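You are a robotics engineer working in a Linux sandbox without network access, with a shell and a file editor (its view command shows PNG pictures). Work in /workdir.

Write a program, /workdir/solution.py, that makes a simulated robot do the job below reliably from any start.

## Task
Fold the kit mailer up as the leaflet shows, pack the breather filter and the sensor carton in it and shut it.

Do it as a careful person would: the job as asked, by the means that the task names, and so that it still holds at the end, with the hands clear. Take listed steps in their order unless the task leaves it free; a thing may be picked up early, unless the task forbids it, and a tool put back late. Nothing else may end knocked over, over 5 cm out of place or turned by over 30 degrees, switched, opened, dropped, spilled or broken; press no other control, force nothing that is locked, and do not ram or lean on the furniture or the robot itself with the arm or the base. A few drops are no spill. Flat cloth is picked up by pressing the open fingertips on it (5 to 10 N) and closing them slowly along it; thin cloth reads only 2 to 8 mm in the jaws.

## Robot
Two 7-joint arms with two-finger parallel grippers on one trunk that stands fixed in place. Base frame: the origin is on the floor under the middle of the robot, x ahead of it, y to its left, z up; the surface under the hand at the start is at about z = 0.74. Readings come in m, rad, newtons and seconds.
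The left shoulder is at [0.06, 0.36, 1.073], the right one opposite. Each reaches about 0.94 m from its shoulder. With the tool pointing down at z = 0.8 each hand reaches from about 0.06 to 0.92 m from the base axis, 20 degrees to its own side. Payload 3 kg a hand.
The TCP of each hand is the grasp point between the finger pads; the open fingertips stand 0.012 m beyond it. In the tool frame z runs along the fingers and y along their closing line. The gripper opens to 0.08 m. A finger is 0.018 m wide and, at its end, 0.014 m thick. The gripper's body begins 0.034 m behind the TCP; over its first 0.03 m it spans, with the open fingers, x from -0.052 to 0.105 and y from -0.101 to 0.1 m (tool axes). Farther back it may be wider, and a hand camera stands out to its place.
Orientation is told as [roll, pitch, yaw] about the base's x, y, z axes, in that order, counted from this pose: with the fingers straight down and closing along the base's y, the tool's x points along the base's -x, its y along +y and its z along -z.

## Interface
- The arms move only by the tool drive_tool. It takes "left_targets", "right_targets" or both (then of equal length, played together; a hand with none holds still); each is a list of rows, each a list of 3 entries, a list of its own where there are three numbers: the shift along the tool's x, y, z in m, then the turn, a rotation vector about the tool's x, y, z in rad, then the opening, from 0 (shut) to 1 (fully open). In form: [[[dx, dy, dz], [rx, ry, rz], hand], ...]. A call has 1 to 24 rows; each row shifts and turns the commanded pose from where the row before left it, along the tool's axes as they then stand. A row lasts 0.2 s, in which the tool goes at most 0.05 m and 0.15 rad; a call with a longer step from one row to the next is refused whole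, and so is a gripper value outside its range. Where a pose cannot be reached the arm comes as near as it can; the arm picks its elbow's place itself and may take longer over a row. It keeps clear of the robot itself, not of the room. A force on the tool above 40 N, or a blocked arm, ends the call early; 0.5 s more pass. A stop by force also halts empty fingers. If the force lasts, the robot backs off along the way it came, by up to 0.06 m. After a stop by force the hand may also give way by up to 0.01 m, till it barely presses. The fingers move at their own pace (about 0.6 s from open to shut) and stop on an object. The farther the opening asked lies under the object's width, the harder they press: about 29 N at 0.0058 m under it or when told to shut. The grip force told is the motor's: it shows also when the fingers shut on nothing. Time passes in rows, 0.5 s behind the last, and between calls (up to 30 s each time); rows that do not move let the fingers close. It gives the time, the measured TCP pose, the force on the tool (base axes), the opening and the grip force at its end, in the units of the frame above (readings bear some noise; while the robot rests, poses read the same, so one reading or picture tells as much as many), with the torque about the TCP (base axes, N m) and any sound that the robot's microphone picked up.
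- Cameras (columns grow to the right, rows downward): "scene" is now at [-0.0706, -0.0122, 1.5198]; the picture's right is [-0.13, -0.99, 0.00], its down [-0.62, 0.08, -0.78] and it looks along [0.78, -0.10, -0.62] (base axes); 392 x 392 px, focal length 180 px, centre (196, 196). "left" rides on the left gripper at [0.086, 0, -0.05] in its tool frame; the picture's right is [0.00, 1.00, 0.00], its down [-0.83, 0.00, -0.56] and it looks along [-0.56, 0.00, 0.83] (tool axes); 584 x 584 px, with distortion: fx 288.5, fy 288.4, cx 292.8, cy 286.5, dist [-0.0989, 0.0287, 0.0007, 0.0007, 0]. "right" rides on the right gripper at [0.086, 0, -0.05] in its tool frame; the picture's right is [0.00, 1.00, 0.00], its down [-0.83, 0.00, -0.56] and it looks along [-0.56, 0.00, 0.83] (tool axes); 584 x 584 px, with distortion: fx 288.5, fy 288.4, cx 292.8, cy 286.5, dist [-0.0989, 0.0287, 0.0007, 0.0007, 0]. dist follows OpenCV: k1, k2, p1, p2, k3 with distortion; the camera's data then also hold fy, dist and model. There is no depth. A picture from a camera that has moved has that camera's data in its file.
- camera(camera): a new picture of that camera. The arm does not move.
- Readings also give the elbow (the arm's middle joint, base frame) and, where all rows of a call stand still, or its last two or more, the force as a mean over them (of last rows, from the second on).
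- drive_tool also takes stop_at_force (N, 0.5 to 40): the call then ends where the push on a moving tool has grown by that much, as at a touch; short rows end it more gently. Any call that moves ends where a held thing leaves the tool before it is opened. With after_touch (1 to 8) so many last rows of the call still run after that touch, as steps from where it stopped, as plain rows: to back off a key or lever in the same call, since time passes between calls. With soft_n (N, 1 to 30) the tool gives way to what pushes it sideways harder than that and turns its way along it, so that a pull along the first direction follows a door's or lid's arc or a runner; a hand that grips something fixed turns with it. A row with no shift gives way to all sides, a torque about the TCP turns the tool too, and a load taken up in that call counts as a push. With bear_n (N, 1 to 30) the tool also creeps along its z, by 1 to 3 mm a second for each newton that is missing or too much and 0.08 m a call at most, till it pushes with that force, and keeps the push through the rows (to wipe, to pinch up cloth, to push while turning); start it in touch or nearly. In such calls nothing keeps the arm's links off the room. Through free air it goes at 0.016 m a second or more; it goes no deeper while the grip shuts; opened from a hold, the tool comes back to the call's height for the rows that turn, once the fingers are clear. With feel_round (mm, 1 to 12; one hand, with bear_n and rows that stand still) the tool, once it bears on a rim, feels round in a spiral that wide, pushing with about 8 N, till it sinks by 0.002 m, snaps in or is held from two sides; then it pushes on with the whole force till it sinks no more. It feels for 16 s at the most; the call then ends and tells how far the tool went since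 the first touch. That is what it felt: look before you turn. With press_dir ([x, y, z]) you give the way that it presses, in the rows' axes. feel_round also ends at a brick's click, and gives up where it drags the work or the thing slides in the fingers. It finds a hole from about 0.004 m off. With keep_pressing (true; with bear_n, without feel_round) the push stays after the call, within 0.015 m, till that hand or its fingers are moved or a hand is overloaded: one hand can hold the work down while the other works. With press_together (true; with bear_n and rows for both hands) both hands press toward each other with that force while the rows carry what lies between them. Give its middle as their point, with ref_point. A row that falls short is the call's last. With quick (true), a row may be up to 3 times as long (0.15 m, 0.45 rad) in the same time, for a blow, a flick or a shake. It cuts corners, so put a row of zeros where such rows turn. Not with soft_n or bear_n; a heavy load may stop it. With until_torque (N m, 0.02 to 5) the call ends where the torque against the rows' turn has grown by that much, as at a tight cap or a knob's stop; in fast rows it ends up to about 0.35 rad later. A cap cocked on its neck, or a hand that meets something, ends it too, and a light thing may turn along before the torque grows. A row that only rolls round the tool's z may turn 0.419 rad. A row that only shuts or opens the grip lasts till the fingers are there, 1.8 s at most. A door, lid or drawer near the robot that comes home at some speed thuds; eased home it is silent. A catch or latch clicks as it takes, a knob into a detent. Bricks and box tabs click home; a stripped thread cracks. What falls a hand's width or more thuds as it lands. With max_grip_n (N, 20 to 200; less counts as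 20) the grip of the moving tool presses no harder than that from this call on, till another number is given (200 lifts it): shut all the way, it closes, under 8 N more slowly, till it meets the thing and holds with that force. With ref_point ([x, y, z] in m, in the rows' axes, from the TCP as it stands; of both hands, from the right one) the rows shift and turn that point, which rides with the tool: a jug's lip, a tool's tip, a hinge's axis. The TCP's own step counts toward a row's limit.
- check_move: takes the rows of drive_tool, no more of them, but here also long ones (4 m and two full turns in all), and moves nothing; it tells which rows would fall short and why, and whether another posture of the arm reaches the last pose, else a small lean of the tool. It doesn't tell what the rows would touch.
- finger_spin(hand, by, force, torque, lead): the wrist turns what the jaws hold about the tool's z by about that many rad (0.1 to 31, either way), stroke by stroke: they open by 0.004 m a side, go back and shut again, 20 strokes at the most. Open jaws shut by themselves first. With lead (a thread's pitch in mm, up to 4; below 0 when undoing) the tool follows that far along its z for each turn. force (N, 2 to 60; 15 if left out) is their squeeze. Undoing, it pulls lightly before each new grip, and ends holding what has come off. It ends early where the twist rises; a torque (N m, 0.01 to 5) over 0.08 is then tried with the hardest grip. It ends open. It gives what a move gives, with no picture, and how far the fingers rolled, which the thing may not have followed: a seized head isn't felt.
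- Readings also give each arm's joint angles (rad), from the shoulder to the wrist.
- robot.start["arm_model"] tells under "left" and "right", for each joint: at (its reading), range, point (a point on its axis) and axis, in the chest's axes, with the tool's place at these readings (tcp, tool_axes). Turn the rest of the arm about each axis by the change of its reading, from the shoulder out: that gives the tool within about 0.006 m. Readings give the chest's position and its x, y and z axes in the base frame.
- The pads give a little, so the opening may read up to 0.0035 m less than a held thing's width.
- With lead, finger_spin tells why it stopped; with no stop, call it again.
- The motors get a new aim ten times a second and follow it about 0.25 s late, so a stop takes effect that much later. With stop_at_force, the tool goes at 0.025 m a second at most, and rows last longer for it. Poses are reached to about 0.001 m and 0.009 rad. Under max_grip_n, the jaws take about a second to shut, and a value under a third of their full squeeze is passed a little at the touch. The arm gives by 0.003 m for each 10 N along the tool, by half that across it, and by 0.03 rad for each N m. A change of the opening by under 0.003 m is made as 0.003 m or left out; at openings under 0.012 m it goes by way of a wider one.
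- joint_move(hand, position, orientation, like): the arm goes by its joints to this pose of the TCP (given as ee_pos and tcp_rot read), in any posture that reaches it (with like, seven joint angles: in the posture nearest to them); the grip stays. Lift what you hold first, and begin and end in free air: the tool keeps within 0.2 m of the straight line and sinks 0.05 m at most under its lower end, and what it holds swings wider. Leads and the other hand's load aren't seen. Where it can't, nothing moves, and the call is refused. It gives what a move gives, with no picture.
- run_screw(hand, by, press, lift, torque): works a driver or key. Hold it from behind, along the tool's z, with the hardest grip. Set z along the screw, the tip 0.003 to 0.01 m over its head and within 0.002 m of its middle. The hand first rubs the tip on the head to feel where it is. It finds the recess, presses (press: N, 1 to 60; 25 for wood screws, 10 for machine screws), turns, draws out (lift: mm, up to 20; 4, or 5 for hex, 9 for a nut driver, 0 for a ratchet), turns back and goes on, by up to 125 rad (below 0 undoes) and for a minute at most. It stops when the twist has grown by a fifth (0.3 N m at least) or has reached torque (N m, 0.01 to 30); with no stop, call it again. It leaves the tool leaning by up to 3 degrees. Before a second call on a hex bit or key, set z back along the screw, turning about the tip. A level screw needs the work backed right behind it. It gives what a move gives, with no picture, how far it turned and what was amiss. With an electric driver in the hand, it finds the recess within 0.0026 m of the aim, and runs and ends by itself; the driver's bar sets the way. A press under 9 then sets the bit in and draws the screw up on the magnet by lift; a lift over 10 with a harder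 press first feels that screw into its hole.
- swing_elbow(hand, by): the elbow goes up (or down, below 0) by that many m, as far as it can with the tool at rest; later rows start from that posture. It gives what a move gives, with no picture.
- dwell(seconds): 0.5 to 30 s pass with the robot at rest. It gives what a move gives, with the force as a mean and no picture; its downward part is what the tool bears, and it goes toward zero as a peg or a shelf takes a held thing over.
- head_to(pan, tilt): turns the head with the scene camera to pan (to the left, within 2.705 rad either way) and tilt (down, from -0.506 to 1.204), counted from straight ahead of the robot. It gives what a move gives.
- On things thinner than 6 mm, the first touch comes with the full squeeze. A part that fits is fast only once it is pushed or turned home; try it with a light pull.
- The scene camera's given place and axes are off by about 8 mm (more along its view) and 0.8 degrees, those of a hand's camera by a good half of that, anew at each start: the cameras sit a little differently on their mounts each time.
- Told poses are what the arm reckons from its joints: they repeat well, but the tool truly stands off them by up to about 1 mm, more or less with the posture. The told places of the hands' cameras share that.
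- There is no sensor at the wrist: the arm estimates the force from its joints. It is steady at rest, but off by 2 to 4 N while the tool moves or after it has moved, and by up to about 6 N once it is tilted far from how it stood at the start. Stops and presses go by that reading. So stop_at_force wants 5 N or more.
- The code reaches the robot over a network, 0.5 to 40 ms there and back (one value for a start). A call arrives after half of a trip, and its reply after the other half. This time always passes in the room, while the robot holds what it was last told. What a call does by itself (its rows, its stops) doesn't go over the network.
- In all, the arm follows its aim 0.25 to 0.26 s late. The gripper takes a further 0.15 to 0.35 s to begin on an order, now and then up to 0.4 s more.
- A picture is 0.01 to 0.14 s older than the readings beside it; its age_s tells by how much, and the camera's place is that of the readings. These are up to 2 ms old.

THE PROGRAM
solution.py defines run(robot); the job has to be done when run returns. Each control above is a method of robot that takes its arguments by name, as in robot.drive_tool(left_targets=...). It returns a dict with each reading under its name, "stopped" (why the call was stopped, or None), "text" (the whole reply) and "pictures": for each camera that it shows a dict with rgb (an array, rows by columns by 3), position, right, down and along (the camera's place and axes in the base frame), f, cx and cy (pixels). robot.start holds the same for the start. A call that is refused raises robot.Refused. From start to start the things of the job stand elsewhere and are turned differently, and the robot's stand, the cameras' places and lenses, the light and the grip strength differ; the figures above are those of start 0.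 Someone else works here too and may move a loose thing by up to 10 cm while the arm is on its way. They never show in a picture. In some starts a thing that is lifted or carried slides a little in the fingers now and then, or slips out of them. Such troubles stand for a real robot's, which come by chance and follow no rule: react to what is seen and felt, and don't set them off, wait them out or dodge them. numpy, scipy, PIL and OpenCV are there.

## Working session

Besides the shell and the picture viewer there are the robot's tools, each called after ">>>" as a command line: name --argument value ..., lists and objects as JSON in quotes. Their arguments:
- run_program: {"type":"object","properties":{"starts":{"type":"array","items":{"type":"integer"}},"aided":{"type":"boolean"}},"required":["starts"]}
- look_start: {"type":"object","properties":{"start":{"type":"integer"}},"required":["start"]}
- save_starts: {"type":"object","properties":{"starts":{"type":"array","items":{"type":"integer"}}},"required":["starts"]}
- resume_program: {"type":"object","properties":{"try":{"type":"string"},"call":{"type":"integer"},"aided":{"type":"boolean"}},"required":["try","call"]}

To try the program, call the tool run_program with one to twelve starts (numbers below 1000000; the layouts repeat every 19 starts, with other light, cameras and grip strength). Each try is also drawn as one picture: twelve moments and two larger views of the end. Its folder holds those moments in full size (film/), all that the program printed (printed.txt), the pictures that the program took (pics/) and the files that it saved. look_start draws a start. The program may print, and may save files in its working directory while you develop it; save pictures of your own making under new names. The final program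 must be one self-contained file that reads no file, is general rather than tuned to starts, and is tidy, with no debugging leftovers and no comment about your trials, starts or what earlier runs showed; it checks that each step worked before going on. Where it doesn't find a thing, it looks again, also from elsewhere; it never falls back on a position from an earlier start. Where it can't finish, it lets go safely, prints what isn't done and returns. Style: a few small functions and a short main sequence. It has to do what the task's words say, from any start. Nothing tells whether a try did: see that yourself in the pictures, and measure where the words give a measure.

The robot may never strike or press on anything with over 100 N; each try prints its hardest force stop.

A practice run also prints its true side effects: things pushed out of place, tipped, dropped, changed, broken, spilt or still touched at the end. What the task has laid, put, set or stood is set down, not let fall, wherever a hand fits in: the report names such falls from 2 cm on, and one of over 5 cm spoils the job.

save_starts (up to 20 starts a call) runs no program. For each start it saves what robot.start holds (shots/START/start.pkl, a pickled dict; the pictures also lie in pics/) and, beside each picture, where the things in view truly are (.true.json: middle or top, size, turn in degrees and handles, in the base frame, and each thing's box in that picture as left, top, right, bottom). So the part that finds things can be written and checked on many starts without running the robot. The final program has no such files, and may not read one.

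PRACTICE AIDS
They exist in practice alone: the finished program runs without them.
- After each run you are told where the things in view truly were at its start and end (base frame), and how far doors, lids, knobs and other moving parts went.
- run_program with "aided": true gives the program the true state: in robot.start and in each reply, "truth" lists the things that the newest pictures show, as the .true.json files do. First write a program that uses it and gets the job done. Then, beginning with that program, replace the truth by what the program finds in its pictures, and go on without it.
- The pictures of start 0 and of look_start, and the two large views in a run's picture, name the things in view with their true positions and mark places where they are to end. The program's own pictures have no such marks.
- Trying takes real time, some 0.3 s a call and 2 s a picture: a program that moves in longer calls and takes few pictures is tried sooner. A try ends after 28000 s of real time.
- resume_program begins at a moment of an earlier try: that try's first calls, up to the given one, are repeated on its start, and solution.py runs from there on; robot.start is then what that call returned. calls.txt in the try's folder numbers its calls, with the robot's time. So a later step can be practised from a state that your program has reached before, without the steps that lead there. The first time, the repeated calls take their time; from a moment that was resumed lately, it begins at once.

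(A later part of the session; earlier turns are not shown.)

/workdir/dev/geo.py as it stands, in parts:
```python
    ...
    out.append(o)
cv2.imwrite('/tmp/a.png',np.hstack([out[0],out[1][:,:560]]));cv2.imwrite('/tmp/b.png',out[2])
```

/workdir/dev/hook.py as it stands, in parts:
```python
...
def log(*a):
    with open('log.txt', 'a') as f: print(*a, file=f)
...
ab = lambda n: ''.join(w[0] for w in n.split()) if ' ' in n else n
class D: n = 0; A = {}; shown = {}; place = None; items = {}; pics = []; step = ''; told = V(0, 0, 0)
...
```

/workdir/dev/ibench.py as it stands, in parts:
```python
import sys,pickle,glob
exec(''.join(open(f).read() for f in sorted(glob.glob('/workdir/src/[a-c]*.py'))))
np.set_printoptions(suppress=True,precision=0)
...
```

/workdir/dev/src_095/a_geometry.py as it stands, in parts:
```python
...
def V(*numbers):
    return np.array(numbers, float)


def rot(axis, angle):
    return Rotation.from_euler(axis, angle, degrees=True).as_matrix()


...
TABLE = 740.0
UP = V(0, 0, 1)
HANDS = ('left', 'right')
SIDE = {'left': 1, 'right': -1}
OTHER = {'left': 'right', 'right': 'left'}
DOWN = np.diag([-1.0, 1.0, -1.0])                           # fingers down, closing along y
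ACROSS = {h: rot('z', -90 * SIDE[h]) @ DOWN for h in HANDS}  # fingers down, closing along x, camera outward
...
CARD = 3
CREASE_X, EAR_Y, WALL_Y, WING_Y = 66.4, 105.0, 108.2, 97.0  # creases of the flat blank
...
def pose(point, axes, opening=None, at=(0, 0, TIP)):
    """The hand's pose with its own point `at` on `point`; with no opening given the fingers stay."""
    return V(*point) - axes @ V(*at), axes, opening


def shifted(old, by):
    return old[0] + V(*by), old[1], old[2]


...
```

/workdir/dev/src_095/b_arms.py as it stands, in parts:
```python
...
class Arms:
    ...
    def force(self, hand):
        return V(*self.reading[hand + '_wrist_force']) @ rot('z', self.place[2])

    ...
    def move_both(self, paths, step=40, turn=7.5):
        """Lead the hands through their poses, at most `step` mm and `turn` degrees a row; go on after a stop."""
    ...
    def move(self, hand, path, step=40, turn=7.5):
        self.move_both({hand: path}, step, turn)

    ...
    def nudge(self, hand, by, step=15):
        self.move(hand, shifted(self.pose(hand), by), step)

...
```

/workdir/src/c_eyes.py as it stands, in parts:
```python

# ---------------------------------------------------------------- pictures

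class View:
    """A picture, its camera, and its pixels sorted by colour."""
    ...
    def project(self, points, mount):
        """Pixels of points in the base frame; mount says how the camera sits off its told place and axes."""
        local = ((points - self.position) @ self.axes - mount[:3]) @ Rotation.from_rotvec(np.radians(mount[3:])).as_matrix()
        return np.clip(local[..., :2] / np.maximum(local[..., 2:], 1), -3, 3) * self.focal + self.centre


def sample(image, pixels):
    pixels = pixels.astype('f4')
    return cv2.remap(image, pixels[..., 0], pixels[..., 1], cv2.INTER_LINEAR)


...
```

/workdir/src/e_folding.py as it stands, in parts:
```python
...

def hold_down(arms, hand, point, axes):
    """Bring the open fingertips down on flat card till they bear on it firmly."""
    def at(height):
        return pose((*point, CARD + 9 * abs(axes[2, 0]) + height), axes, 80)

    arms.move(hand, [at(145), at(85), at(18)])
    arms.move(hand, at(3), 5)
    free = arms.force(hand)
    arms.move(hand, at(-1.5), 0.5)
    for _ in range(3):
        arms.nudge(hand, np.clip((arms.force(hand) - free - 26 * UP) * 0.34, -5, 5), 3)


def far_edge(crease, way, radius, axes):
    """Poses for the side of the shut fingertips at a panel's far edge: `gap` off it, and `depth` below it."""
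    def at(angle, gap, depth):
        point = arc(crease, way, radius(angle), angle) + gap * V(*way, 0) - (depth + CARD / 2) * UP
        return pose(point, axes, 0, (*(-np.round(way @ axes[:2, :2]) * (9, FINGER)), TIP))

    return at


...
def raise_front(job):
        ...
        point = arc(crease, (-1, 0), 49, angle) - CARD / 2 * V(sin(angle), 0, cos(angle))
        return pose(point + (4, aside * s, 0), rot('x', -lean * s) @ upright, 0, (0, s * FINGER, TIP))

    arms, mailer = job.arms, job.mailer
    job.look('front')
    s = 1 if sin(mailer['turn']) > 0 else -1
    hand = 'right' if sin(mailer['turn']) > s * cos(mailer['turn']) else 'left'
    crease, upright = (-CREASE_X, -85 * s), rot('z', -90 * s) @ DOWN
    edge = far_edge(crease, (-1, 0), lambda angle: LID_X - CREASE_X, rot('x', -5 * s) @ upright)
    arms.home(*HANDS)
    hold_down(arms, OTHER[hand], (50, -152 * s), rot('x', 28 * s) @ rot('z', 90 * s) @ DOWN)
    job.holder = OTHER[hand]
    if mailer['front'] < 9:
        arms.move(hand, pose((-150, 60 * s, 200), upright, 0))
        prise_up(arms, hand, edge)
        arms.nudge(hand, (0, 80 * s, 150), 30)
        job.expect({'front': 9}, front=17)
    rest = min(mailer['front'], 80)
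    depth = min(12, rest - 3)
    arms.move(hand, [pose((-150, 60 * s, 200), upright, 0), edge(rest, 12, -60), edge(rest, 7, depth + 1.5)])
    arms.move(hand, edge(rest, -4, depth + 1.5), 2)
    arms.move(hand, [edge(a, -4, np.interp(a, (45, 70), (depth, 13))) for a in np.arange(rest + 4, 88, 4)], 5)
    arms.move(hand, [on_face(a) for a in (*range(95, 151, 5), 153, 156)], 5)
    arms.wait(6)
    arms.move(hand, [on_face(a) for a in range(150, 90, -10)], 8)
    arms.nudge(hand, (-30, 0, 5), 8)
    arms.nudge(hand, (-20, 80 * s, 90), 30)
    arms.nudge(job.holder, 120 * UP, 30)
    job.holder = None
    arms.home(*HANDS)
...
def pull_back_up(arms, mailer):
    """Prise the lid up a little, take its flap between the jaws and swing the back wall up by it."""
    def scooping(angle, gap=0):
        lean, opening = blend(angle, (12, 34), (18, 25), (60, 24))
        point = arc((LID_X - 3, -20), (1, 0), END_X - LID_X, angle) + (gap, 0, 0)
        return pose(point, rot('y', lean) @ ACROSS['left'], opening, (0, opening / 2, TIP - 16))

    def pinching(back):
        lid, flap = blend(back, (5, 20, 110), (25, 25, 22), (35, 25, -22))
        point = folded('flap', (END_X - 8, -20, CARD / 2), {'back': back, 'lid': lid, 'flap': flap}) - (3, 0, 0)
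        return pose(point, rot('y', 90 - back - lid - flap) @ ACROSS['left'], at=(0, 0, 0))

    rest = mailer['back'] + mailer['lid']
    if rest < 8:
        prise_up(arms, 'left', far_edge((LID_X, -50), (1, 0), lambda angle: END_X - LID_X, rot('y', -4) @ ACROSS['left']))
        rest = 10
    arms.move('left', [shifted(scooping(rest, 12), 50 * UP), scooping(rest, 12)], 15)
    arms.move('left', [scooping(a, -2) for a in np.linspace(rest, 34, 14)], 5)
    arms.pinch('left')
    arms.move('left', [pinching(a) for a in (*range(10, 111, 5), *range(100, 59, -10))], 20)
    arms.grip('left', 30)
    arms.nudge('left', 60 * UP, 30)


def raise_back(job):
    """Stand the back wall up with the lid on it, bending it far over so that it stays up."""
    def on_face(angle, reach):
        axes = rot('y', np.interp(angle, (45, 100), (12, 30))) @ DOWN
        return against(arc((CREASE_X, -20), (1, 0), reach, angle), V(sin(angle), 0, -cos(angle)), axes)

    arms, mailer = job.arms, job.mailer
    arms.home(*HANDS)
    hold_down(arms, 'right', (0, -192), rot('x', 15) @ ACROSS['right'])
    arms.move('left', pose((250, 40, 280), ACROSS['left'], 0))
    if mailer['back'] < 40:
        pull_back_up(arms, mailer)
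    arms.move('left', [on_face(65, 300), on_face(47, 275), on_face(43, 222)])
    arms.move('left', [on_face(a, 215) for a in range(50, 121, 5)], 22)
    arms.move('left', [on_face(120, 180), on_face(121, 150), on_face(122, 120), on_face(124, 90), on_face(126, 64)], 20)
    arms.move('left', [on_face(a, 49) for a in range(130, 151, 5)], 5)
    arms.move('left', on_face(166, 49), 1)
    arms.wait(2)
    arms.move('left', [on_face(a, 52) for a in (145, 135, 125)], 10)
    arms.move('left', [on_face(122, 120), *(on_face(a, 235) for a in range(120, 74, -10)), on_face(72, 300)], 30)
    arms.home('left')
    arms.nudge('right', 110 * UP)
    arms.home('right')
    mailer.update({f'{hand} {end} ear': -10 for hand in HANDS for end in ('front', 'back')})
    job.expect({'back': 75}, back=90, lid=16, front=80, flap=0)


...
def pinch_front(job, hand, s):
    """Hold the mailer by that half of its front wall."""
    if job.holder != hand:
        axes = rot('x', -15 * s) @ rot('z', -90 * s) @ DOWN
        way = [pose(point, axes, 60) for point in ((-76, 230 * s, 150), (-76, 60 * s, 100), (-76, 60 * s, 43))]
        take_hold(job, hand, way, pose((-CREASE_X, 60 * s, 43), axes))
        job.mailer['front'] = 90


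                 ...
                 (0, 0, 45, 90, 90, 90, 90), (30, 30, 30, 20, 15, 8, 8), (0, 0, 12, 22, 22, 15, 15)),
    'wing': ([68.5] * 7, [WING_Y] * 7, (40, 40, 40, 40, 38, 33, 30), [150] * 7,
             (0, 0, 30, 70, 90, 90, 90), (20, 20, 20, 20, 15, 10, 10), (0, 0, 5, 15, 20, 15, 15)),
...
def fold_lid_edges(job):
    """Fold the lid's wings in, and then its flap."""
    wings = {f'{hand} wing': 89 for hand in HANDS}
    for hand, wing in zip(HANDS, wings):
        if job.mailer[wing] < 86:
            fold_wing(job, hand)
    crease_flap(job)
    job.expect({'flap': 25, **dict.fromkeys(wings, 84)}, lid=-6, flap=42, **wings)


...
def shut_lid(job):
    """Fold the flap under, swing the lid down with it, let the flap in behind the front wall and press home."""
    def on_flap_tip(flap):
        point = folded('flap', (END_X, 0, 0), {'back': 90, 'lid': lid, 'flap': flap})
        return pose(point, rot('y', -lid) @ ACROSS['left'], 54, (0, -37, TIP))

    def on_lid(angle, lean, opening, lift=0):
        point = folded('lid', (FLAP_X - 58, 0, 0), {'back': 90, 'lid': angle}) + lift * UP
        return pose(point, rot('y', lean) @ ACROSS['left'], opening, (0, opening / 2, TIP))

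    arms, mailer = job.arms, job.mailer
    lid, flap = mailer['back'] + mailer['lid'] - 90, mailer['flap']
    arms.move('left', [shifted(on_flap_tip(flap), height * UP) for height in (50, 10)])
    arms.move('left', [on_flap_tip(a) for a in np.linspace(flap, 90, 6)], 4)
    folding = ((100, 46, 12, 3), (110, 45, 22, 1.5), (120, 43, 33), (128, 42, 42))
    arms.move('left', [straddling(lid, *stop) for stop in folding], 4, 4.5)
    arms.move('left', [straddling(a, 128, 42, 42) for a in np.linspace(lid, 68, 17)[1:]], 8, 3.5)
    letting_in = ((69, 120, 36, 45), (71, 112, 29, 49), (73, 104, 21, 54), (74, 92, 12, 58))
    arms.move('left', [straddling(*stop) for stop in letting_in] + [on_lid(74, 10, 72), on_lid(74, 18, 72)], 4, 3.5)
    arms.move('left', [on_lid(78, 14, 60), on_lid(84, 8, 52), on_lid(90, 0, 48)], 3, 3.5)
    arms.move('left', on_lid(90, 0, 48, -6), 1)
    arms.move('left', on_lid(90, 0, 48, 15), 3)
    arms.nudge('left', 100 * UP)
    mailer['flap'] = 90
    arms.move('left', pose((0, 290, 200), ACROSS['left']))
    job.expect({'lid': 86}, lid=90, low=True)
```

```bash
cd /workdir && grep -h -o '"name": "leaflet"[^}]*' -r shots/7 | head -2 | cut -c1-400; python3 - <<'E'
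import pickle,glob,numpy as np,cv2
exec(''.join(open(f).read() for f in sorted(glob.glob('/workdir/src/[a-c]*.py'))))
tiles=[]
for s in range(19):
    S=pickle.load(open(f'/workdir/shots/{s}/start.pkl','rb'))
    p=S['pictures']['scene']; v=View('scene',p)
    g=np.mgrid[1150:200:-4,600:-600:-4]
    px=v.project(np.dstack([*g,np.full(g[0].shape,TABLE)]),np.zeros(6))
    im=sample(p['rgb'],px).copy()
    for x in range(600,1001,100): cv2.line(im,(0,(1150-x)//4),(8,(1150-x)//4),(255,255,0),1)
    for y in (-200,0,200): cv2.line(im,((600-y)//4,0),((600-y)//4,8),(255,255,0),1)
    cv2.putText(im,str(s),(3,230),0,.6,(255,0,0),2); tiles.append(im)
tiles.append(tiles[0]*0)
cv2.imwrite('/tmp/a.png',np.vstack([np.hstack(tiles[k:k+5]) for k in range(0,20,5)])[...,::-1])
E
```

```text
"name": "leaflet", "centre": [0.844, 0.006, 0.873], "size": [0.42, 0.193, 0.265], "yaw": -89.0, "tilt": 0, "foot_top_z": [0.74, 1.005], "box": [169, 113, 239, 166]
"name": "leaflet", "centre": [0.844, 0.006, 0.873], "size": [0.42, 0.193, 0.265], "yaw": -89.0, "tilt": 0, "foot_top_z": [0.74, 1.005], "box": [304, 288, 594, 494]
```

View /tmp/a.png

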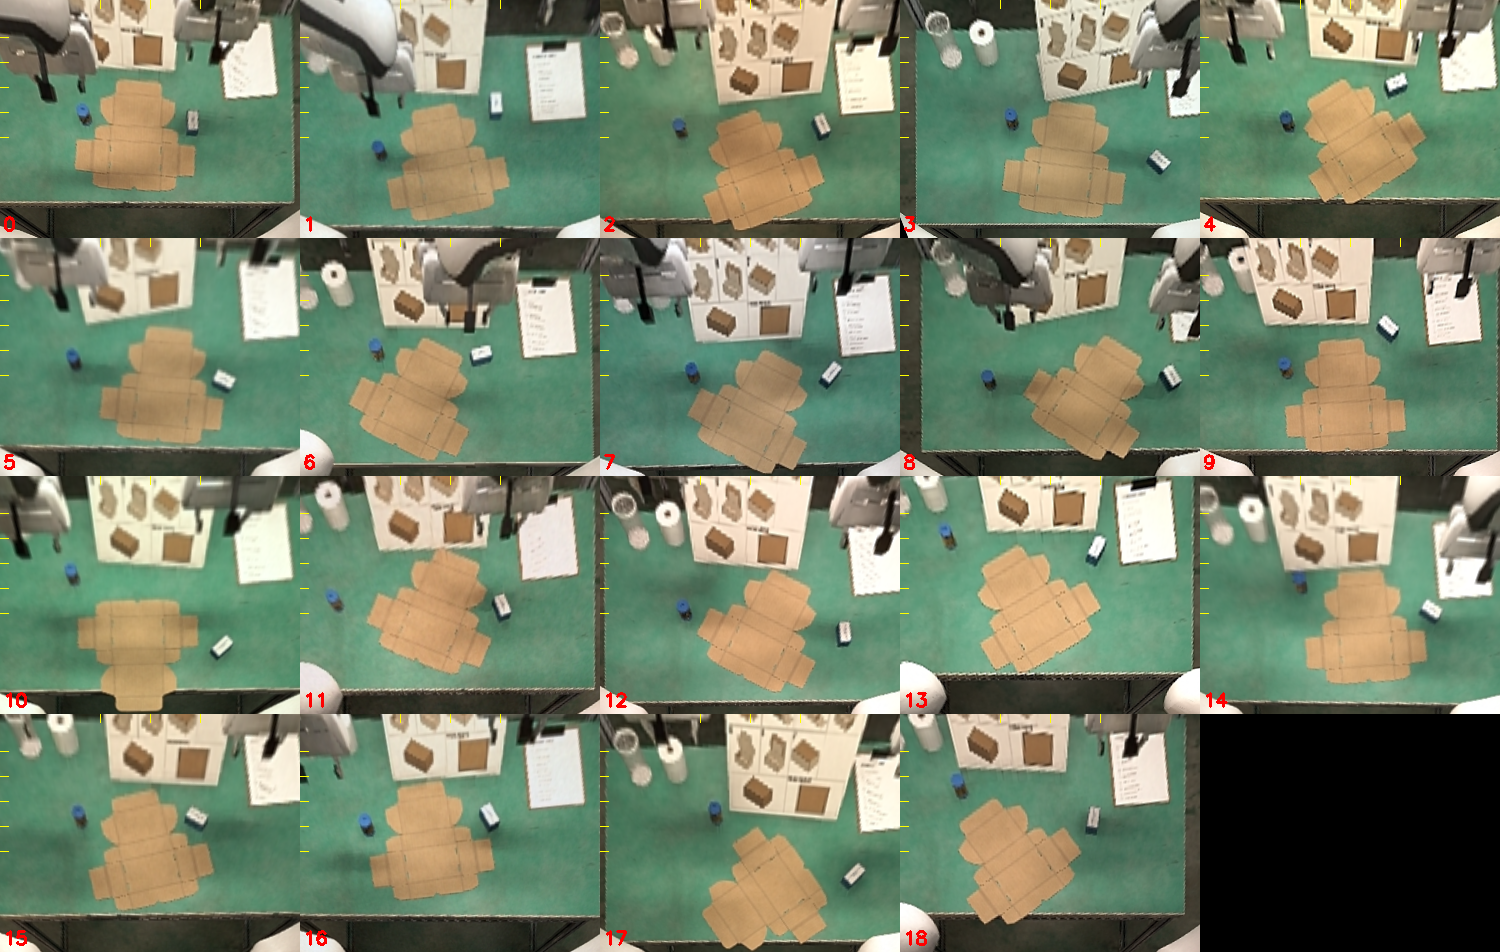

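```bash
cd /workdir && python3 - <<'E'
p='src/e_folding.py'; s=open(p).read()
a=s.index('def hold_down'); b=s.index('def far_edge')
s=s[:a]+'''def hold_down(arms, hand, point, lean, force):
    """Bring the open fingertips, leaning outward, down on the mailer till they bear on it with that force."""
    s = np.sign(point[1])
    axes = rot('x', -lean * s) @ rot('z', -90 * s) @ DOWN
    arms.move(hand, [pose(point + height * UP, axes, 80) for height in (145, 85, 18)])
    arms.nudge(hand, -15 * UP, 5)
    free = arms.force(hand)
    arms.nudge(hand, -4.5 * UP, 0.5)
    for _ in range(3):
        arms.nudge(hand, np.clip((arms.force(hand) - free - force * UP) * 0.34, -5, 5), 3)


'''+s[b:]
s=s.replace("hold_down(arms, OTHER[hand], (50, -152 * s), rot('x', 28 * s) @ rot('z', 90 * s) @ DOWN)","hold_down(arms, OTHER[hand], V(50, -152 * s, CARD + 4.2), 28, 26)")
s=s.replace("hold_down(arms, 'right', (0, -192), rot('x', 15) @ ACROSS['right'])","hold_down(arms, 'right', V(0, -192, CARD + 2.3), 15, 24)")
s=s.replace("rot('x', -5 * s) @ upright)\n    arms.home","rot('y', 2) @ rot('x', -5 * s) @ upright)\n    arms.home")
s=s.replace("rot('y', -4) @ ACROSS['left']))","rot('y', -4) @ rot('x', -3) @ ACROSS['left']))")
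s=s.replace('''    depth = min(12, rest - 3)
    arms.move(hand, [pose((-150, 60 * s, 200), upright, 0), edge(rest, 12, -60), edge(rest, 7, depth + 1.5)])
    arms.move(hand, edge(rest, -4, depth + 1.5), 2)
''','''    depth = min(12, rest - 3.5)
    arms.move(hand, [pose((-150, 60 * s, 200), upright, 0), edge(rest, 12, -60), edge(rest, 9, -10)])
    arms.move(hand, [edge(rest, 7, depth), edge(rest, -4, depth)], 3)
''')
s=s.replace("(-76, 230 * s, 150)","(-76, 145 * s, 150)")
s=s.replace("'wing': ([68.5] * 7, [WING_Y] * 7, (40, 40, 40, 40, 38, 33, 30)","'wing': ((68.5, 68.5, 68.5, 68.5, 69, 72, 73), [WING_Y] * 7, (40, 40, 40, 40, 38, 34, 32)")
s=s.replace("if job.mailer[wing] < 86:","if job.mailer[wing] < 87:").replace("dict.fromkeys(wings, 84)","dict.fromkeys(wings, 85)")
s=s.replace('''    arms.move('left', [shifted(on_flap_tip(flap), height''','''    hold_down(arms, 'right', V(0, -114, 65.5), 15, 14)
    arms.move('left', [shifted(on_flap_tip(flap), height''')
s=s.replace('''    arms.nudge('left', 100 * UP)
    mailer['flap'] = 90
    arms.move('left', pose((0, 290, 200), ACROSS['left']))
''','''    arms.nudge('left', 100 * UP)
    arms.nudge('right', (0, -20, 60), 15)
    arms.move_both({hand: pose((0, 290 * SIDE[hand], 200), ACROSS[hand]) for hand in HANDS})
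    mailer['flap'] = 90
''')
open(p,'w').write(s)
E
./mk2 from=105_start18:14 chunk=shut_lid v=lid
```

```text
resume at call 346
```

>>> resume_program --try "105_start18" --call 346 --aided true

```text
start 18: the program ran to its end; ended at 775 s after 19 calls; force stops 3, the hardest at 48 N; side effects: sk box lid is still touched; sk box flap is still touched; sk box right dust is still touched; sk box right roll is still touched; picture: runs/106_start18/film.png
truly, at the start (base frame, m): kit mailer middle [0.498, 0.097, 0.741], turned -54.0 degrees; breather filter middle [0.825, 0.341, 0.76], turned 87.0 degrees; kit mailer inside top [0.501, 0.099, 0.743], turned -54.0 degrees; sensor carton middle [0.704, -0.174, 0.754], turned 171.0 degrees; kit mailer right inner wall middle [0.621, -0.072, 0.741], turned to 0.0 degrees (shut 90.0, open 0.0); kit mailer right wall top middle [0.601, -0.044, 0.741], turned to 0.0 degrees (shut 90.0, open 0.0); kit mailer right outer wall middle [0.58, -0.016, 0.741], turned to 0.0 degrees (shut 90.0, open 0.0); kit mailer right front ear middle [0.499, -0.069, 0.741], turned to -0.0 degrees (shut 90.0, open 0.0); kit mailer right back ear middle [0.655, 0.045, 0.741], turned to 0.0 degrees (shut 90.0, open 0.0); kit mailer right lid wing middle [0.727, 0.115, 0.741], turned to 0.0 degrees (shut 90.0, open 0.0); kit mailer front wall middle [0.419, 0.039, 0.741], turned to 0.0 degrees (shut 90.0, open 0.0); kit mailer back wall middle [0.577, 0.155, 0.741], turned to -0.0 degrees (shut 90.0, open 0.0); clipboard middle [0.94, -0.36, 0.749], turned -85.0 degrees
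truly, at the end (base frame, m): kit mailer middle [0.498, 0.024, 0.746], turned -73.0 degrees; breather filter middle [0.487, 0.066, 0.769], turned 104.0 degrees; kit mailer inside top [0.502, 0.025, 0.747], turned -73.0 degrees; sensor carton middle [0.51, -0.016, 0.76], turned -162.0 degrees; kit mailer tuck flap middle [0.529, 0.027, 0.91], turned to 145.6 degrees (shut 90.0, open 0.0); kit mailer right wall top middle [0.531, -0.078, 0.805], turned to 89.1 degrees (shut 90.0, open 0.0); kit mailer lid middle [0.551, 0.035, 0.873], turned to 9.7 degrees (shut 90.0, open 0.0); kit mailer right outer wall middle [0.531, -0.08, 0.773], turned to 89.9 degrees (shut 90.0, open 0.0); kit mailer right inner wall middle [0.529, -0.074, 0.774], turned to 90.3 degrees (shut 90.0, open 0.0); kit mailer right lid wing middle [0.563, -0.073, 0.866], turned to 65.1 degrees (shut 90.0, open 0.0); kit mailer left lid wing middle [0.499, 0.122, 0.874], turned to 85.7 degrees (shut 90.0, open 0.0); kit mailer back wall middle [0.562, 0.043, 0.778], turned to 91.0 degrees (shut 90.0, open 0.0); kit mailer front wall middle [0.435, 0.003, 0.777], turned to 89.9 degrees (shut 90.0, open 0.0); kit mailer left wall top middle [0.468, 0.122, 0.813], turned to 90.0 degrees (shut 90.0, open 0.0); kit mailer left inner wall middle [0.468, 0.12, 0.782], turned to 89.4 degrees (shut 90.0, open 0.0); kit mailer left back ear middle [0.502, 0.134, 0.78], turned to 89.6 degrees (shut 90.0, open 0.0)
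truly, parts that move: kit mailer right inner wall turns from 90 (shut) to 0 (open) degrees: 0 at the start, 0 to 105.8 on the way, 90.3 at the end; kit mailer right wall top turns from 90 (shut) to 0 (open) degrees: 0 at the start, -0.3 to 94.1 on the way, 89.1 at the end; kit mailer right outer wall turns from 90 (shut) to 0 (open) degrees: 0 at the start, -5.1 to 90.5 on the way, 89.9 at the end; kit mailer right front ear turns from 90 (shut) to 0 (open) degrees: -0 at the start, -35 to 167.5 on the way, 89.7 at the end; kit mailer right back ear turns from 90 (shut) to 0 (open) degrees: 0 at the start, -41.3 to 155.1 on the way, 89.6 at the end; kit mailer right lid wing turns from 90 (shut) to 0 (open) degrees: 0 at the start, -0.9 to 144.1 on the way, 65.1 at the end; kit mailer front wall turns from 90 (shut) to 0 (open) degrees: 0 at the start, 0 to 150.3 on the way, 89.9 at the end; kit mailer back wall turns from 90 (shut) to 0 (open) degrees: -0 at the start, -0.1 to 151.8 on the way, 91 at the end
shut the lid: a hand did not get to its place
```

```bash
cd /workdir && ./lg 1 170
```

```text
runs/106_start18
== 14 shut the lid call 346 t=747
  347 hold_down:643 rw=80 @[527.2  15.3   0.1] r[  -1. -113.   85.] F[-1. -0. -0.]
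  348 hold_down:644 lid=7 r[  -0. -113.   73.] F[-4.  0.  6.]
  349 hold_down:646 @[531.7  16.    0.1] t2 r[  -0. -112.   69.] F[-5.  0.  9.]
  350 hold_down:648 rw=83 @[540.6  18.   -1.8] t3 r[  -0. -112.   65.] F[-4.  1.  8.]
  351 hold_down:648 r[   0. -112.   65.] F[-4. -1. 17.]
  352 hold_down:648 r[   0. -112.   64.] F[-4. -1. 19.]
  353 shut_lid:1056 l[ 73.   1. 249.] F[0. 1. 0.]
  354 shut_lid:1057 flap=45 l[ 66.   1. 233.] F[2. 0. 0.]
  355 shut_lid:1057 flap=64 l[ 56.   1. 217.] F[4. 1. 2.]
  356 shut_lid:1057 flap=84 l[ 51.   0. 199.] F[3. 2. 4.]
  357 shut_lid:1059 flap=103 l[ 50.   1. 180.] F[2. 0. 4.]
  358 shut_lid:1059 flap=119 l[ 54.   2. 166.] F[ 3. -0.  7.]
  359 shut_lid:1060 rw=78 flap=122 @[533.7  18.5   1.3] l[ 43.   4. 163.] F[11.  4.  8.] w41/6 r[  -2. -112.   64.] F[-7. -2. 20.]
  360 shut_lid:1060 rw=76 flap=128 @[525.4  20.7   4.9] t2 l[ 32.   6. 160.] F[14. 10. 15.] w42/8 r[  -3. -113.   64.] F[-10.  -6.  20.]
  361 shut_lid:1060 rw=71 flap=136 @[514.3  23.6   9.9] t3 l[ 20.   6. 154.] F[17. 13. 18.] w42/10 r[  -3. -114.   63.] F[-11. -10.  21.]
  362 ! shut_lid:1060 stopped in row 4 (left hand): the force on the tool passed its limit at 40 N 
  362 shut_lid:1060 rw=66 lid=10 flap=144 @[501.9  25.6  15.1] t3 l[ 10.   9. 150.] F[1. 1. 6.]
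  363 ! shut_lid:1060 stopped in row 4 (left hand): the force on the tool passed its limit at 48 N 
  363 shut_lid:1060 l[  9.   9. 151.] F[2. 3. 6.] r[  -5. -115.   64.] F[-2.  2.  6.]
  364 ! shut_lid:1060 stopped in row 4 (left hand): the force on the tool passed its limit at 47 N 
  364 shut_lid:1060 @[498.3  24.   17.5] t2 l[  7.  11. 149.] F[ 2.  3. 10.] w40/4 r[  -4. -115.   64.] F[-3.  0.  8.]
PRINT shut the lid: a hand did not get to its place
  364 WITHDRAW
```

```bash
cd /workdir && python3 - <<'E'
p='src/e_folding.py'; s=open(p).read()
s=s.replace("arms.move(hand, [pose(point + height * UP, axes, 80) for height in (145, 85, 18)])","arms.move(hand, [pose(point + (0, aside * s, height), axes, 80) for aside, height in ((60, 145), (30, 75), (0, 18))])")
s=s.replace("V(0, -114, 65.5), 15, 14)","V(0, -114, 65), 27, 14)")
open(p,'w').write(s)
E
./mk2 from=105_start18:14 chunk=shut_lid v=lid
```

```text
resume at call 346
```

>>> resume_program --try "105_start18" --call 346 --aided true

```text
start 18: the program ran to its end; ended at 802 s after 35 calls; force stops 2, the hardest at 43 N; side effects: none; picture: runs/107_start18/film.png
truly, at the start (base frame, m): kit mailer middle [0.498, 0.097, 0.741], turned -54.0 degrees; breather filter middle [0.825, 0.341, 0.76], turned 87.0 degrees; kit mailer inside top [0.501, 0.099, 0.743], turned -54.0 degrees; sensor carton middle [0.704, -0.174, 0.754], turned 171.0 degrees; kit mailer right inner wall middle [0.621, -0.072, 0.741], turned to 0.0 degrees (shut 90.0, open 0.0); kit mailer right wall top middle [0.601, -0.044, 0.741], turned to 0.0 degrees (shut 90.0, open 0.0); kit mailer right outer wall middle [0.58, -0.016, 0.741], turned to 0.0 degrees (shut 90.0, open 0.0); kit mailer right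 front ear middle [0.499, -0.069, 0.741], turned to -0.0 degrees (shut 90.0, open 0.0); kit mailer right back ear middle [0.655, 0.045, 0.741], turned to 0.0 degrees (shut 90.0, open 0.0); kit mailer right lid wing middle [0.727, 0.115, 0.741], turned to 0.0 degrees (shut 90.0, open 0.0); kit mailer front wall middle [0.419, 0.039, 0.741], turned to 0.0 degrees (shut 90.0, open 0.0); kit mailer back wall middle [0.577, 0.155, 0.741], turned to -0.0 degrees (shut 90.0, open 0.0); clipboard middle [0.94, -0.36, 0.749], turned -85.0 degrees
truly, at the end (base frame, m): kit mailer middle [0.526, 0.039, 0.741], turned -82.0 degrees; breather filter middle [0.51, 0.084, 0.763], turned 97.0 degrees; kit mailer left wall top middle [0.512, 0.144, 0.805], turned to 89.8 degrees (shut 90.0, open 0.0); kit mailer left outer wall middle [0.511, 0.147, 0.773], turned to 89.6 degrees (shut 90.0, open 0.0); kit mailer left lid wing middle [0.51, 0.136, 0.787], turned to 88.9 degrees (shut 90.0, open 0.0); kit mailer left inner wall middle [0.512, 0.14, 0.773], turned to 89.5 degrees (shut 90.0, open 0.0); kit mailer right lid wing middle [0.542, -0.077, 0.823], turned to -30.1 degrees (shut 90.0, open 0.0); kit mailer right wall top middle [0.54, -0.065, 0.805], turned to 88.7 degrees (shut 90.0, open 0.0); kit mailer right outer wall middle [0.54, -0.068, 0.773], turned to 89.5 degrees (shut 90.0, open 0.0); kit mailer lid middle [0.527, 0.04, 0.811], turned to 83.4 degrees (shut 90.0, open 0.0); kit mailer back wall middle [0.591, 0.048, 0.773], turned to 91.1 degrees (shut 90.0, open 0.0); kit mailer tuck flap middle [0.463, 0.031, 0.789], turned to 95.5 degrees (shut 90.0, open 0.0); kit mailer front wall middle [0.46, 0.031, 0.773], turned to 89.3 degrees (shut 90.0, open 0.0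); clipboard middle [0.94, -0.36, 0.749], turned -85.0 degrees
truly, parts that move: kit mailer right inner wall turns from 90 (shut) to 0 (open) degrees: 0 at the start, 0 to 90.6 on the way, 90.6 at the end; kit mailer right wall top turns from 90 (shut) to 0 (open) degrees: 0 at the start, 0 to 89.1 on the way, 88.7 at the end; kit mailer right outer wall turns from 90 (shut) to 0 (open) degrees: 0 at the start, 0 to 90.4 on the way, 89.5 at the end; kit mailer right front ear turns from 90 (shut) to 0 (open) degrees: -0 at the start, -0 to -0 on the way, -0 at the end; kit mailer right back ear turns from 90 (shut) to 0 (open) degrees: 0 at the start, 0 to 0 on the way, 0 at the end; kit mailer right lid wing turns from 90 (shut) to 0 (open) degrees: 0 at the start, -70.4 to 86 on the way, -30.1 at the end; kit mailer front wall turns from 90 (shut) to 0 (open) degrees: 0 at the start, 0 to 89.9 on the way, 89.3 at the end; kit mailer back wall turns from 90 (shut) to 0 (open) degrees: -0 at the start, -0 to 91.2 on the way, 91.1 at the end
shut the lid: the lid crease stands at 44 degrees
```

```bash
cd /workdir && ./lg 1 170
```

```text
runs/107_start18
== 14 shut the lid call 346 t=747
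  347 hold_down:643 @[527.2  15.6   0.5] r[  -0. -113.   84.] F[-1. -0.  0.]
  348 hold_down:644 r[  -0. -113.   70.] F[-2.  0.  0.]
  349 hold_down:646 r[  -0. -113.   65.] F[-1.  0.  0.]
  350 hold_down:648 r[   0. -113.   63.] F[-3. -1.  5.]
  351 hold_down:648 r[   0. -113.   63.] F[-4.  0. 12.]
  352 hold_down:648 r[   0. -113.   63.] F[-2.  1. 14.]
  353 shut_lid:1056 l[ 74.   1. 250.] F[ 0.  1. -0.]
  354 shut_lid:1057 flap=48 l[ 67.   1. 234.] F[1. 1. 3.]
  355 shut_lid:1057 flap=67 l[ 56.   1. 218.] F[ 1. -1.  4.]
  356 shut_lid:1057 flap=87 l[ 51.   1. 199.] F[ 0. -1.  4.]
  357 shut_lid:1059 flap=106 l[ 50.   1. 180.] F[ 0. -2.  3.]
  358 shut_lid:1059 flap=124 l[ 54.   1. 164.] F[ 1. -3.  4.]
  359 shut_lid:1060 lid=1 @[521.   16.8   3.1] l[ 43.   5. 162.] F[10.  4.  5.] w41/6
  360 shut_lid:1060 rw=81 flap=132 @[513.   17.6   6.4] l[ 33.   7. 159.] F[15. 10. 10.] w42/8 r[  -3. -114.   63.] F[-11.  -8.  15.]
  361 shut_lid:1060 rw=74 flap=140 @[502.6  19.   11. ] l[ 21.   9. 151.] F[17. 15. 12.] w42/9 r[  -5. -115.   63.] F[-14. -14.  15.]
  362 shut_lid:1060 rw=42 lid=10 flap=143 @[498.4  19.4  13.6] l[  5.   5. 144.] F[ 9. 10. 17.] w41/6 r[  -2. -117.   62.] F[ -9. -14.  14.]
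  363 shut_lid:1060 rw=26 lid=18 l[ -6.   3. 139.] F[ 5. 12. 31.] w41/7
  364 ! shut_lid:1060 stopped in row 3 (left hand): the force on the tool passed its limit at 42 N 
  364 shut_lid:1060 rw=18 @[494.6  21.8  15.1] l[ -7.   3. 139.] F[-0.  4.  8.] w40/4
  365 ! shut_lid:1060 stopped in row 5 (left hand): the force on the tool passed its limit at 43 N 
  365 shut_lid:1060 rw=-6 lid=25 l[-15.  -0. 133.] F[0. 3. 7.] w40/4 r[   1. -119.   60.] F[0. 1. 5.]
  366 shut_lid:1060 rw=-58 lid=56 flap=137 @[516.8  31.8   9.6] l[-25.   1.  98.] F[0. 3. 6.] w40/4 r[  -0. -115.   54.] F[-1. -0. -1.]
  367 shut_lid:1060 rw=-66 lw=88 lid=66 l[-29.   0.  84.] F[2. 4. 7.] w40/3 r[  -0. -115.   54.] F[-0. -1. -1.]
  368 shut_lid:1062 rw=-69 lid=70 flap=117 @[523.   34.    9.5] l[-33.   0.  84.] F[-1.  4.  6.]
  369 shut_lid:1062 lid=75 flap=101 @[528.   36.8   9. ] l[-33.   1.  86.] F[0. 0. 2.]
  370 shut_lid:1062 rw=-66 @[524.8  39.    8.7] l[-37.  -0.  96.] F[1. 0. 2.]
  371 shut_lid:1063 rw=-33 lid=89 flap=91 l[-30.  -1.  66.] F[2. 1. 4.]
  372 shut_lid:1064 rw=-49 l[-30.  -1.  65.] F[-3.  2. 17.]
  373 shut_lid:1065 rw=-30 lid=83 flap=96 l[-30.   0.  80.] F[ 0.  1. -1.]
  374 shut_lid:1066 l[-30.   0. 180.] F[ 1. -0. -1.]
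  375 shut_lid:1067 r[  -1. -135.  114.] F[-0.  2. -0.]
  376 shut_lid:1068 l[  3. 289. 199.] F[ 0. -1. -1.] r[  -1. -291.  201.] F[-0.  1.  1.]
  377 views_from:473 l[ 32. 289. 128.] F[ 2.  0. -0.] r[  30. -290.  130.] F[-0.  1. -0.]
  380 LOOK [523.7  38.6   8.1] err [-2.1 -0.8  0.5] lid=44(83) n=398 3s
PRINT shut the lid: the lid crease stands at 44 degrees
  380 WITHDRAW
```

```bash
cd /workdir && cat > dev/x.py <<'E'
_hd = hold_down
def hold_down(arms, hand, point, lean, force):
    arms.move(hand, pose((0, -200, 150), ACROSS['right'], 80))
    log('A', {ab(k): v for k, v in D.A.items()})
E
./mk2 from=105_start18:14 chunk=shut_lid v=lid extra=dev/x.py
```

```text
resume at call 346
```

>>> resume_program --try "105_start18" --call 346 --aided true

```text
start 18: the program ran to its end; ended at 801 s after 35 calls; force stops 0; side effects: none; picture: runs/108_start18/film.png
truly, at the start (base frame, m): kit mailer middle [0.498, 0.097, 0.741], turned -54.0 degrees; breather filter middle [0.825, 0.341, 0.76], turned 87.0 degrees; kit mailer inside top [0.501, 0.099, 0.743], turned -54.0 degrees; sensor carton middle [0.704, -0.174, 0.754], turned 171.0 degrees; kit mailer right inner wall middle [0.621, -0.072, 0.741], turned to 0.0 degrees (shut 90.0, open 0.0); kit mailer right wall top middle [0.601, -0.044, 0.741], turned to 0.0 degrees (shut 90.0, open 0.0); kit mailer right outer wall middle [0.58, -0.016, 0.741], turned to 0.0 degrees (shut 90.0, open 0.0); kit mailer right front ear middle [0.499, -0.069, 0.741], turned to -0.0 degrees (shut 90.0, open 0.0); kit mailer right back ear middle [0.655, 0.045, 0.741], turned to 0.0 degrees (shut 90.0, open 0.0); kit mailer right lid wing middle [0.727, 0.115, 0.741], turned to 0.0 degrees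 (shut 90.0, open 0.0); kit mailer front wall middle [0.419, 0.039, 0.741], turned to 0.0 degrees (shut 90.0, open 0.0); kit mailer back wall middle [0.577, 0.155, 0.741], turned to -0.0 degrees (shut 90.0, open 0.0); clipboard middle [0.94, -0.36, 0.749], turned -85.0 degrees
truly, at the end (base frame, m): kit mailer middle [0.539, 0.015, 0.741], turned -90.0 degrees; kit mailer left wall top middle [0.54, 0.12, 0.805], turned to 90.0 degrees (shut 90.0, open 0.0); kit mailer left outer wall middle [0.54, 0.124, 0.773], turned to 89.6 degrees (shut 90.0, open 0.0); kit mailer left inner wall middle [0.54, 0.117, 0.773], turned to 89.4 degrees (shut 90.0, open 0.0); kit mailer right wall top middle [0.539, -0.09, 0.805], turned to 89.1 degrees (shut 90.0, open 0.0); kit mailer right outer wall middle [0.539, -0.093, 0.773], turned to 89.6 degrees (shut 90.0, open 0.0); kit mailer right inner wall middle [0.539, -0.086, 0.774], turned to 90.2 degrees (shut 90.0, open 0.0); kit mailer right lid wing middle [0.539, -0.082, 0.779], turned to 89.1 degrees (shut 90.0, open 0.0); kit mailer lid middle [0.54, 0.015, 0.802], turned to 91.0 degrees (shut 90.0, open 0.0); kit mailer front wall middle [0.473, 0.015, 0.773], turned to 89.3 degrees (shut 90.0, open 0.0)
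truly, parts that move: kit mailer right inner wall turns from 90 (shut) to 0 (open) degrees: 0 at the start, 0 to 90.2 on the way, 90.2 at the end; kit mailer right wall top turns from 90 (shut) to 0 (open) degrees: 0 at the start, 0 to 89.1 on the way, 89.1 at the end; kit mailer right outer wall turns from 90 (shut) to 0 (open) degrees: 0 at the start, 0 to 89.6 on the way, 89.6 at the end; kit mailer right front ear turns from 90 (shut) to 0 (open) degrees: -0 at the start, -0 to -0 on the way, -0 at the end; kit mailer right back ear turns from 90 (shut) to 0 (open) degrees: 0 at the start, 0 to 0 on the way, 0 at the end; kit mailer right lid wing turns from 90 (shut) to 0 (open) degrees: 0 at the start, 0 to 89.1 on the way, 89.1 at the end; kit mailer front wall turns from 90 (shut) to 0 (open) degrees: 0 at the start, 0 to 89.9 on the way, 89.3 at the end; kit mailer back wall turns from 90 (shut) to 0 (open) degrees: -0 at the start, -0 to 91.2 on the way, 91 at the end
```

```bash
cd /workdir && ./lg 1 260; awk '/== 13/,/== 14/' runs/105_start18/log.txt | cut -c1-170
```

```text
runs/108_start18
== 14 shut the lid call 346 t=747
  347 hold_down:1262 @[526.6  15.6   0.3] r[  -0. -198.  152.] F[-1.  1.  0.]
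A {'ri': 90.2, 'rt': 89.1, 'ro': 89.6, 'rfe': 89.6, 'rbe': 89.6, 'rw': 86.0, 'front': 89.9, 'back': 90.3, 'lw': 85.8, 'lbe': 89.6, 'li': 89.4, 'lt': 90.0, 'lo': 89.6, 'lid': -2.1, 'flap': 39.6, 'lfe': 89.6}
  348 shut_lid:1056 l[ 73.  -1. 250.] F[ 1. -1.  1.]
  349 shut_lid:1057 flap=48 l[ 66.   0. 233.] F[-0.  0.  3.]
  350 shut_lid:1057 flap=68 l[ 55.   0. 217.] F[-1. -0.  3.]
  351 shut_lid:1057 flap=88 l[ 52.   0. 199.] F[-1.  1.  5.]
  352 shut_lid:1059 flap=106 l[ 50.   0. 179.] F[-0.  0.  4.]
  353 shut_lid:1059 lid=0 flap=125 @[529.2  15.6   0.1] l[ 53.   0. 164.] F[-0. -3.  5.]
  354 shut_lid:1060 lid=9 l[ 39.   1. 160.] F[ 1. -1.  3.]
  355 shut_lid:1060 lid=16 l[ 25.   1. 155.] F[ 1. -2.  4.]
  356 shut_lid:1060 lid=23 l[ 12.   0. 148.] F[3. 0. 2.]
  357 shut_lid:1060 lid=31 l[  0.   1. 139.] F[ 1. -0.  5.]
  358 shut_lid:1060 lid=40 l[-10.   0. 129.] F[1. 0. 5.]
  359 shut_lid:1060 lid=49 l[-18.   0. 116.] F[-1.  1.  5.]
  360 shut_lid:1060 lid=58 l[-24.   0. 102.] F[1. 1. 5.] w40/3
  361 ! shut_lid:1060 stopped in row 1 (left hand): the held thing left the tool
  361 shut_lid:1060 l[-26.  -0.  99.] F[-0.  1.  6.]
  362 shut_lid:1060 lw=88 lid=67 @[531.8  15.4   0.5] l[-29.  -0.  86.] F[1. 3. 4.] w40/4 r[  -1. -200.  150.] F[-1.  1.  0.]
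  363 shut_lid:1062 rw=89 lid=71 flap=102 @[536.2  15.    0. ] l[-33.  -0.  86.] F[0. 3. 4.]
  364 shut_lid:1062 lid=74 l[-32.   0.  88.] F[0. 0. 3.]
  365 shut_lid:1062 l[-37.   0.  98.] F[ 1. -0.  0.]
  366 shut_lid:1063 lid=88 flap=91 @[539.4  14.6  -0.3] l[-29.  -1.  67.] F[ 1. -0.  4.]
  367 shut_lid:1064 lid=91 flap=89 l[-29.  -0.  63.] F[-0.  1.  9.]
  368 shut_lid:1065 l[-29.   0.  82.] F[ 2.  0. -1.]
  369 shut_lid:1066 l[-30.   0. 182.] F[ 1.  1. -1.]
  370 shut_lid:1067 r[  -0. -220.  211.] F[-1. -0. -0.]
  371 shut_lid:1068 l[  0. 290. 202.] F[2. 1. 0.] r[  -0. -290.  200.] F[-2.  1. -0.]
  372 views_from:473 l[ 30. 289. 131.] F[-0.  0.  1.] r[  29. -291.  130.] F[-2. -1.  1.]
  375 LOOK [537.2  14.8   0. ] err [-2.2 -0.2  0.2] lid=89(91) n=417 3s
  375 WITHDRAW
DONE 800.5 {'ri': 90, 'rt': 89, 'ro': 90, 'rfe': 90, 'rbe': 90, 'rw': 89, 'front': 89, 'back': 91, 'lw': 89, 'lbe': 90, 'li': 89, 'lt': 90, 'lo': 90, 'lid': 91, 'flap': 89, 'lfe': 90} {'filter': array([539.,  65.,  23.,  88.,   0.]), 'carton': array([ 537.,  -
== 13 fold the wings and the flap call 312 t=646
  319 fold_wing:900 lw=144 @[529.7  17.8  -3.9] l[ 43.  75. 151.] F[-3.  7.  1.]
  321 fold_wing:902 lw=86 l[ 37. 126. 151.] F[0. 0. 0.]
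  322 fold_wing:903 @[526.4  15.9  -1.4] l[ 17. 246. 192.] F[-0.  2.  2.]
  333 fold_wing:900 rw=144 @[531.7  11.5   3.9] r[ 42. -74. 151.] F[-3. -4. -0.]
  335 fold_wing:902 rw=86 lid=1 r[  37. -125.  152.] F[-1.  2. -0.]
  337 crease_flap:1017 lid=-14 @[526.9  13.6   0.5] l[107.  60. 212.] F[ 5. -1. 17.] w3/32
  338 crease_flap:1018 flap=81 l[ 80.  59. 199.] F[ 3.  6. 20.] w3/32
  339 crease_flap:1019 lid=-4 flap=41 l[ 63.  60. 212.] F[0. 5. 2.] w3/32
  346 LOOK [526.4  15.1   0.2] err [-1.2 -0.3 -0.1] lid=-1(-2) flap=41(40) lw=87(86) rw=88(86) n=589 5s
== 14 shut the lid call 346 t=745
```

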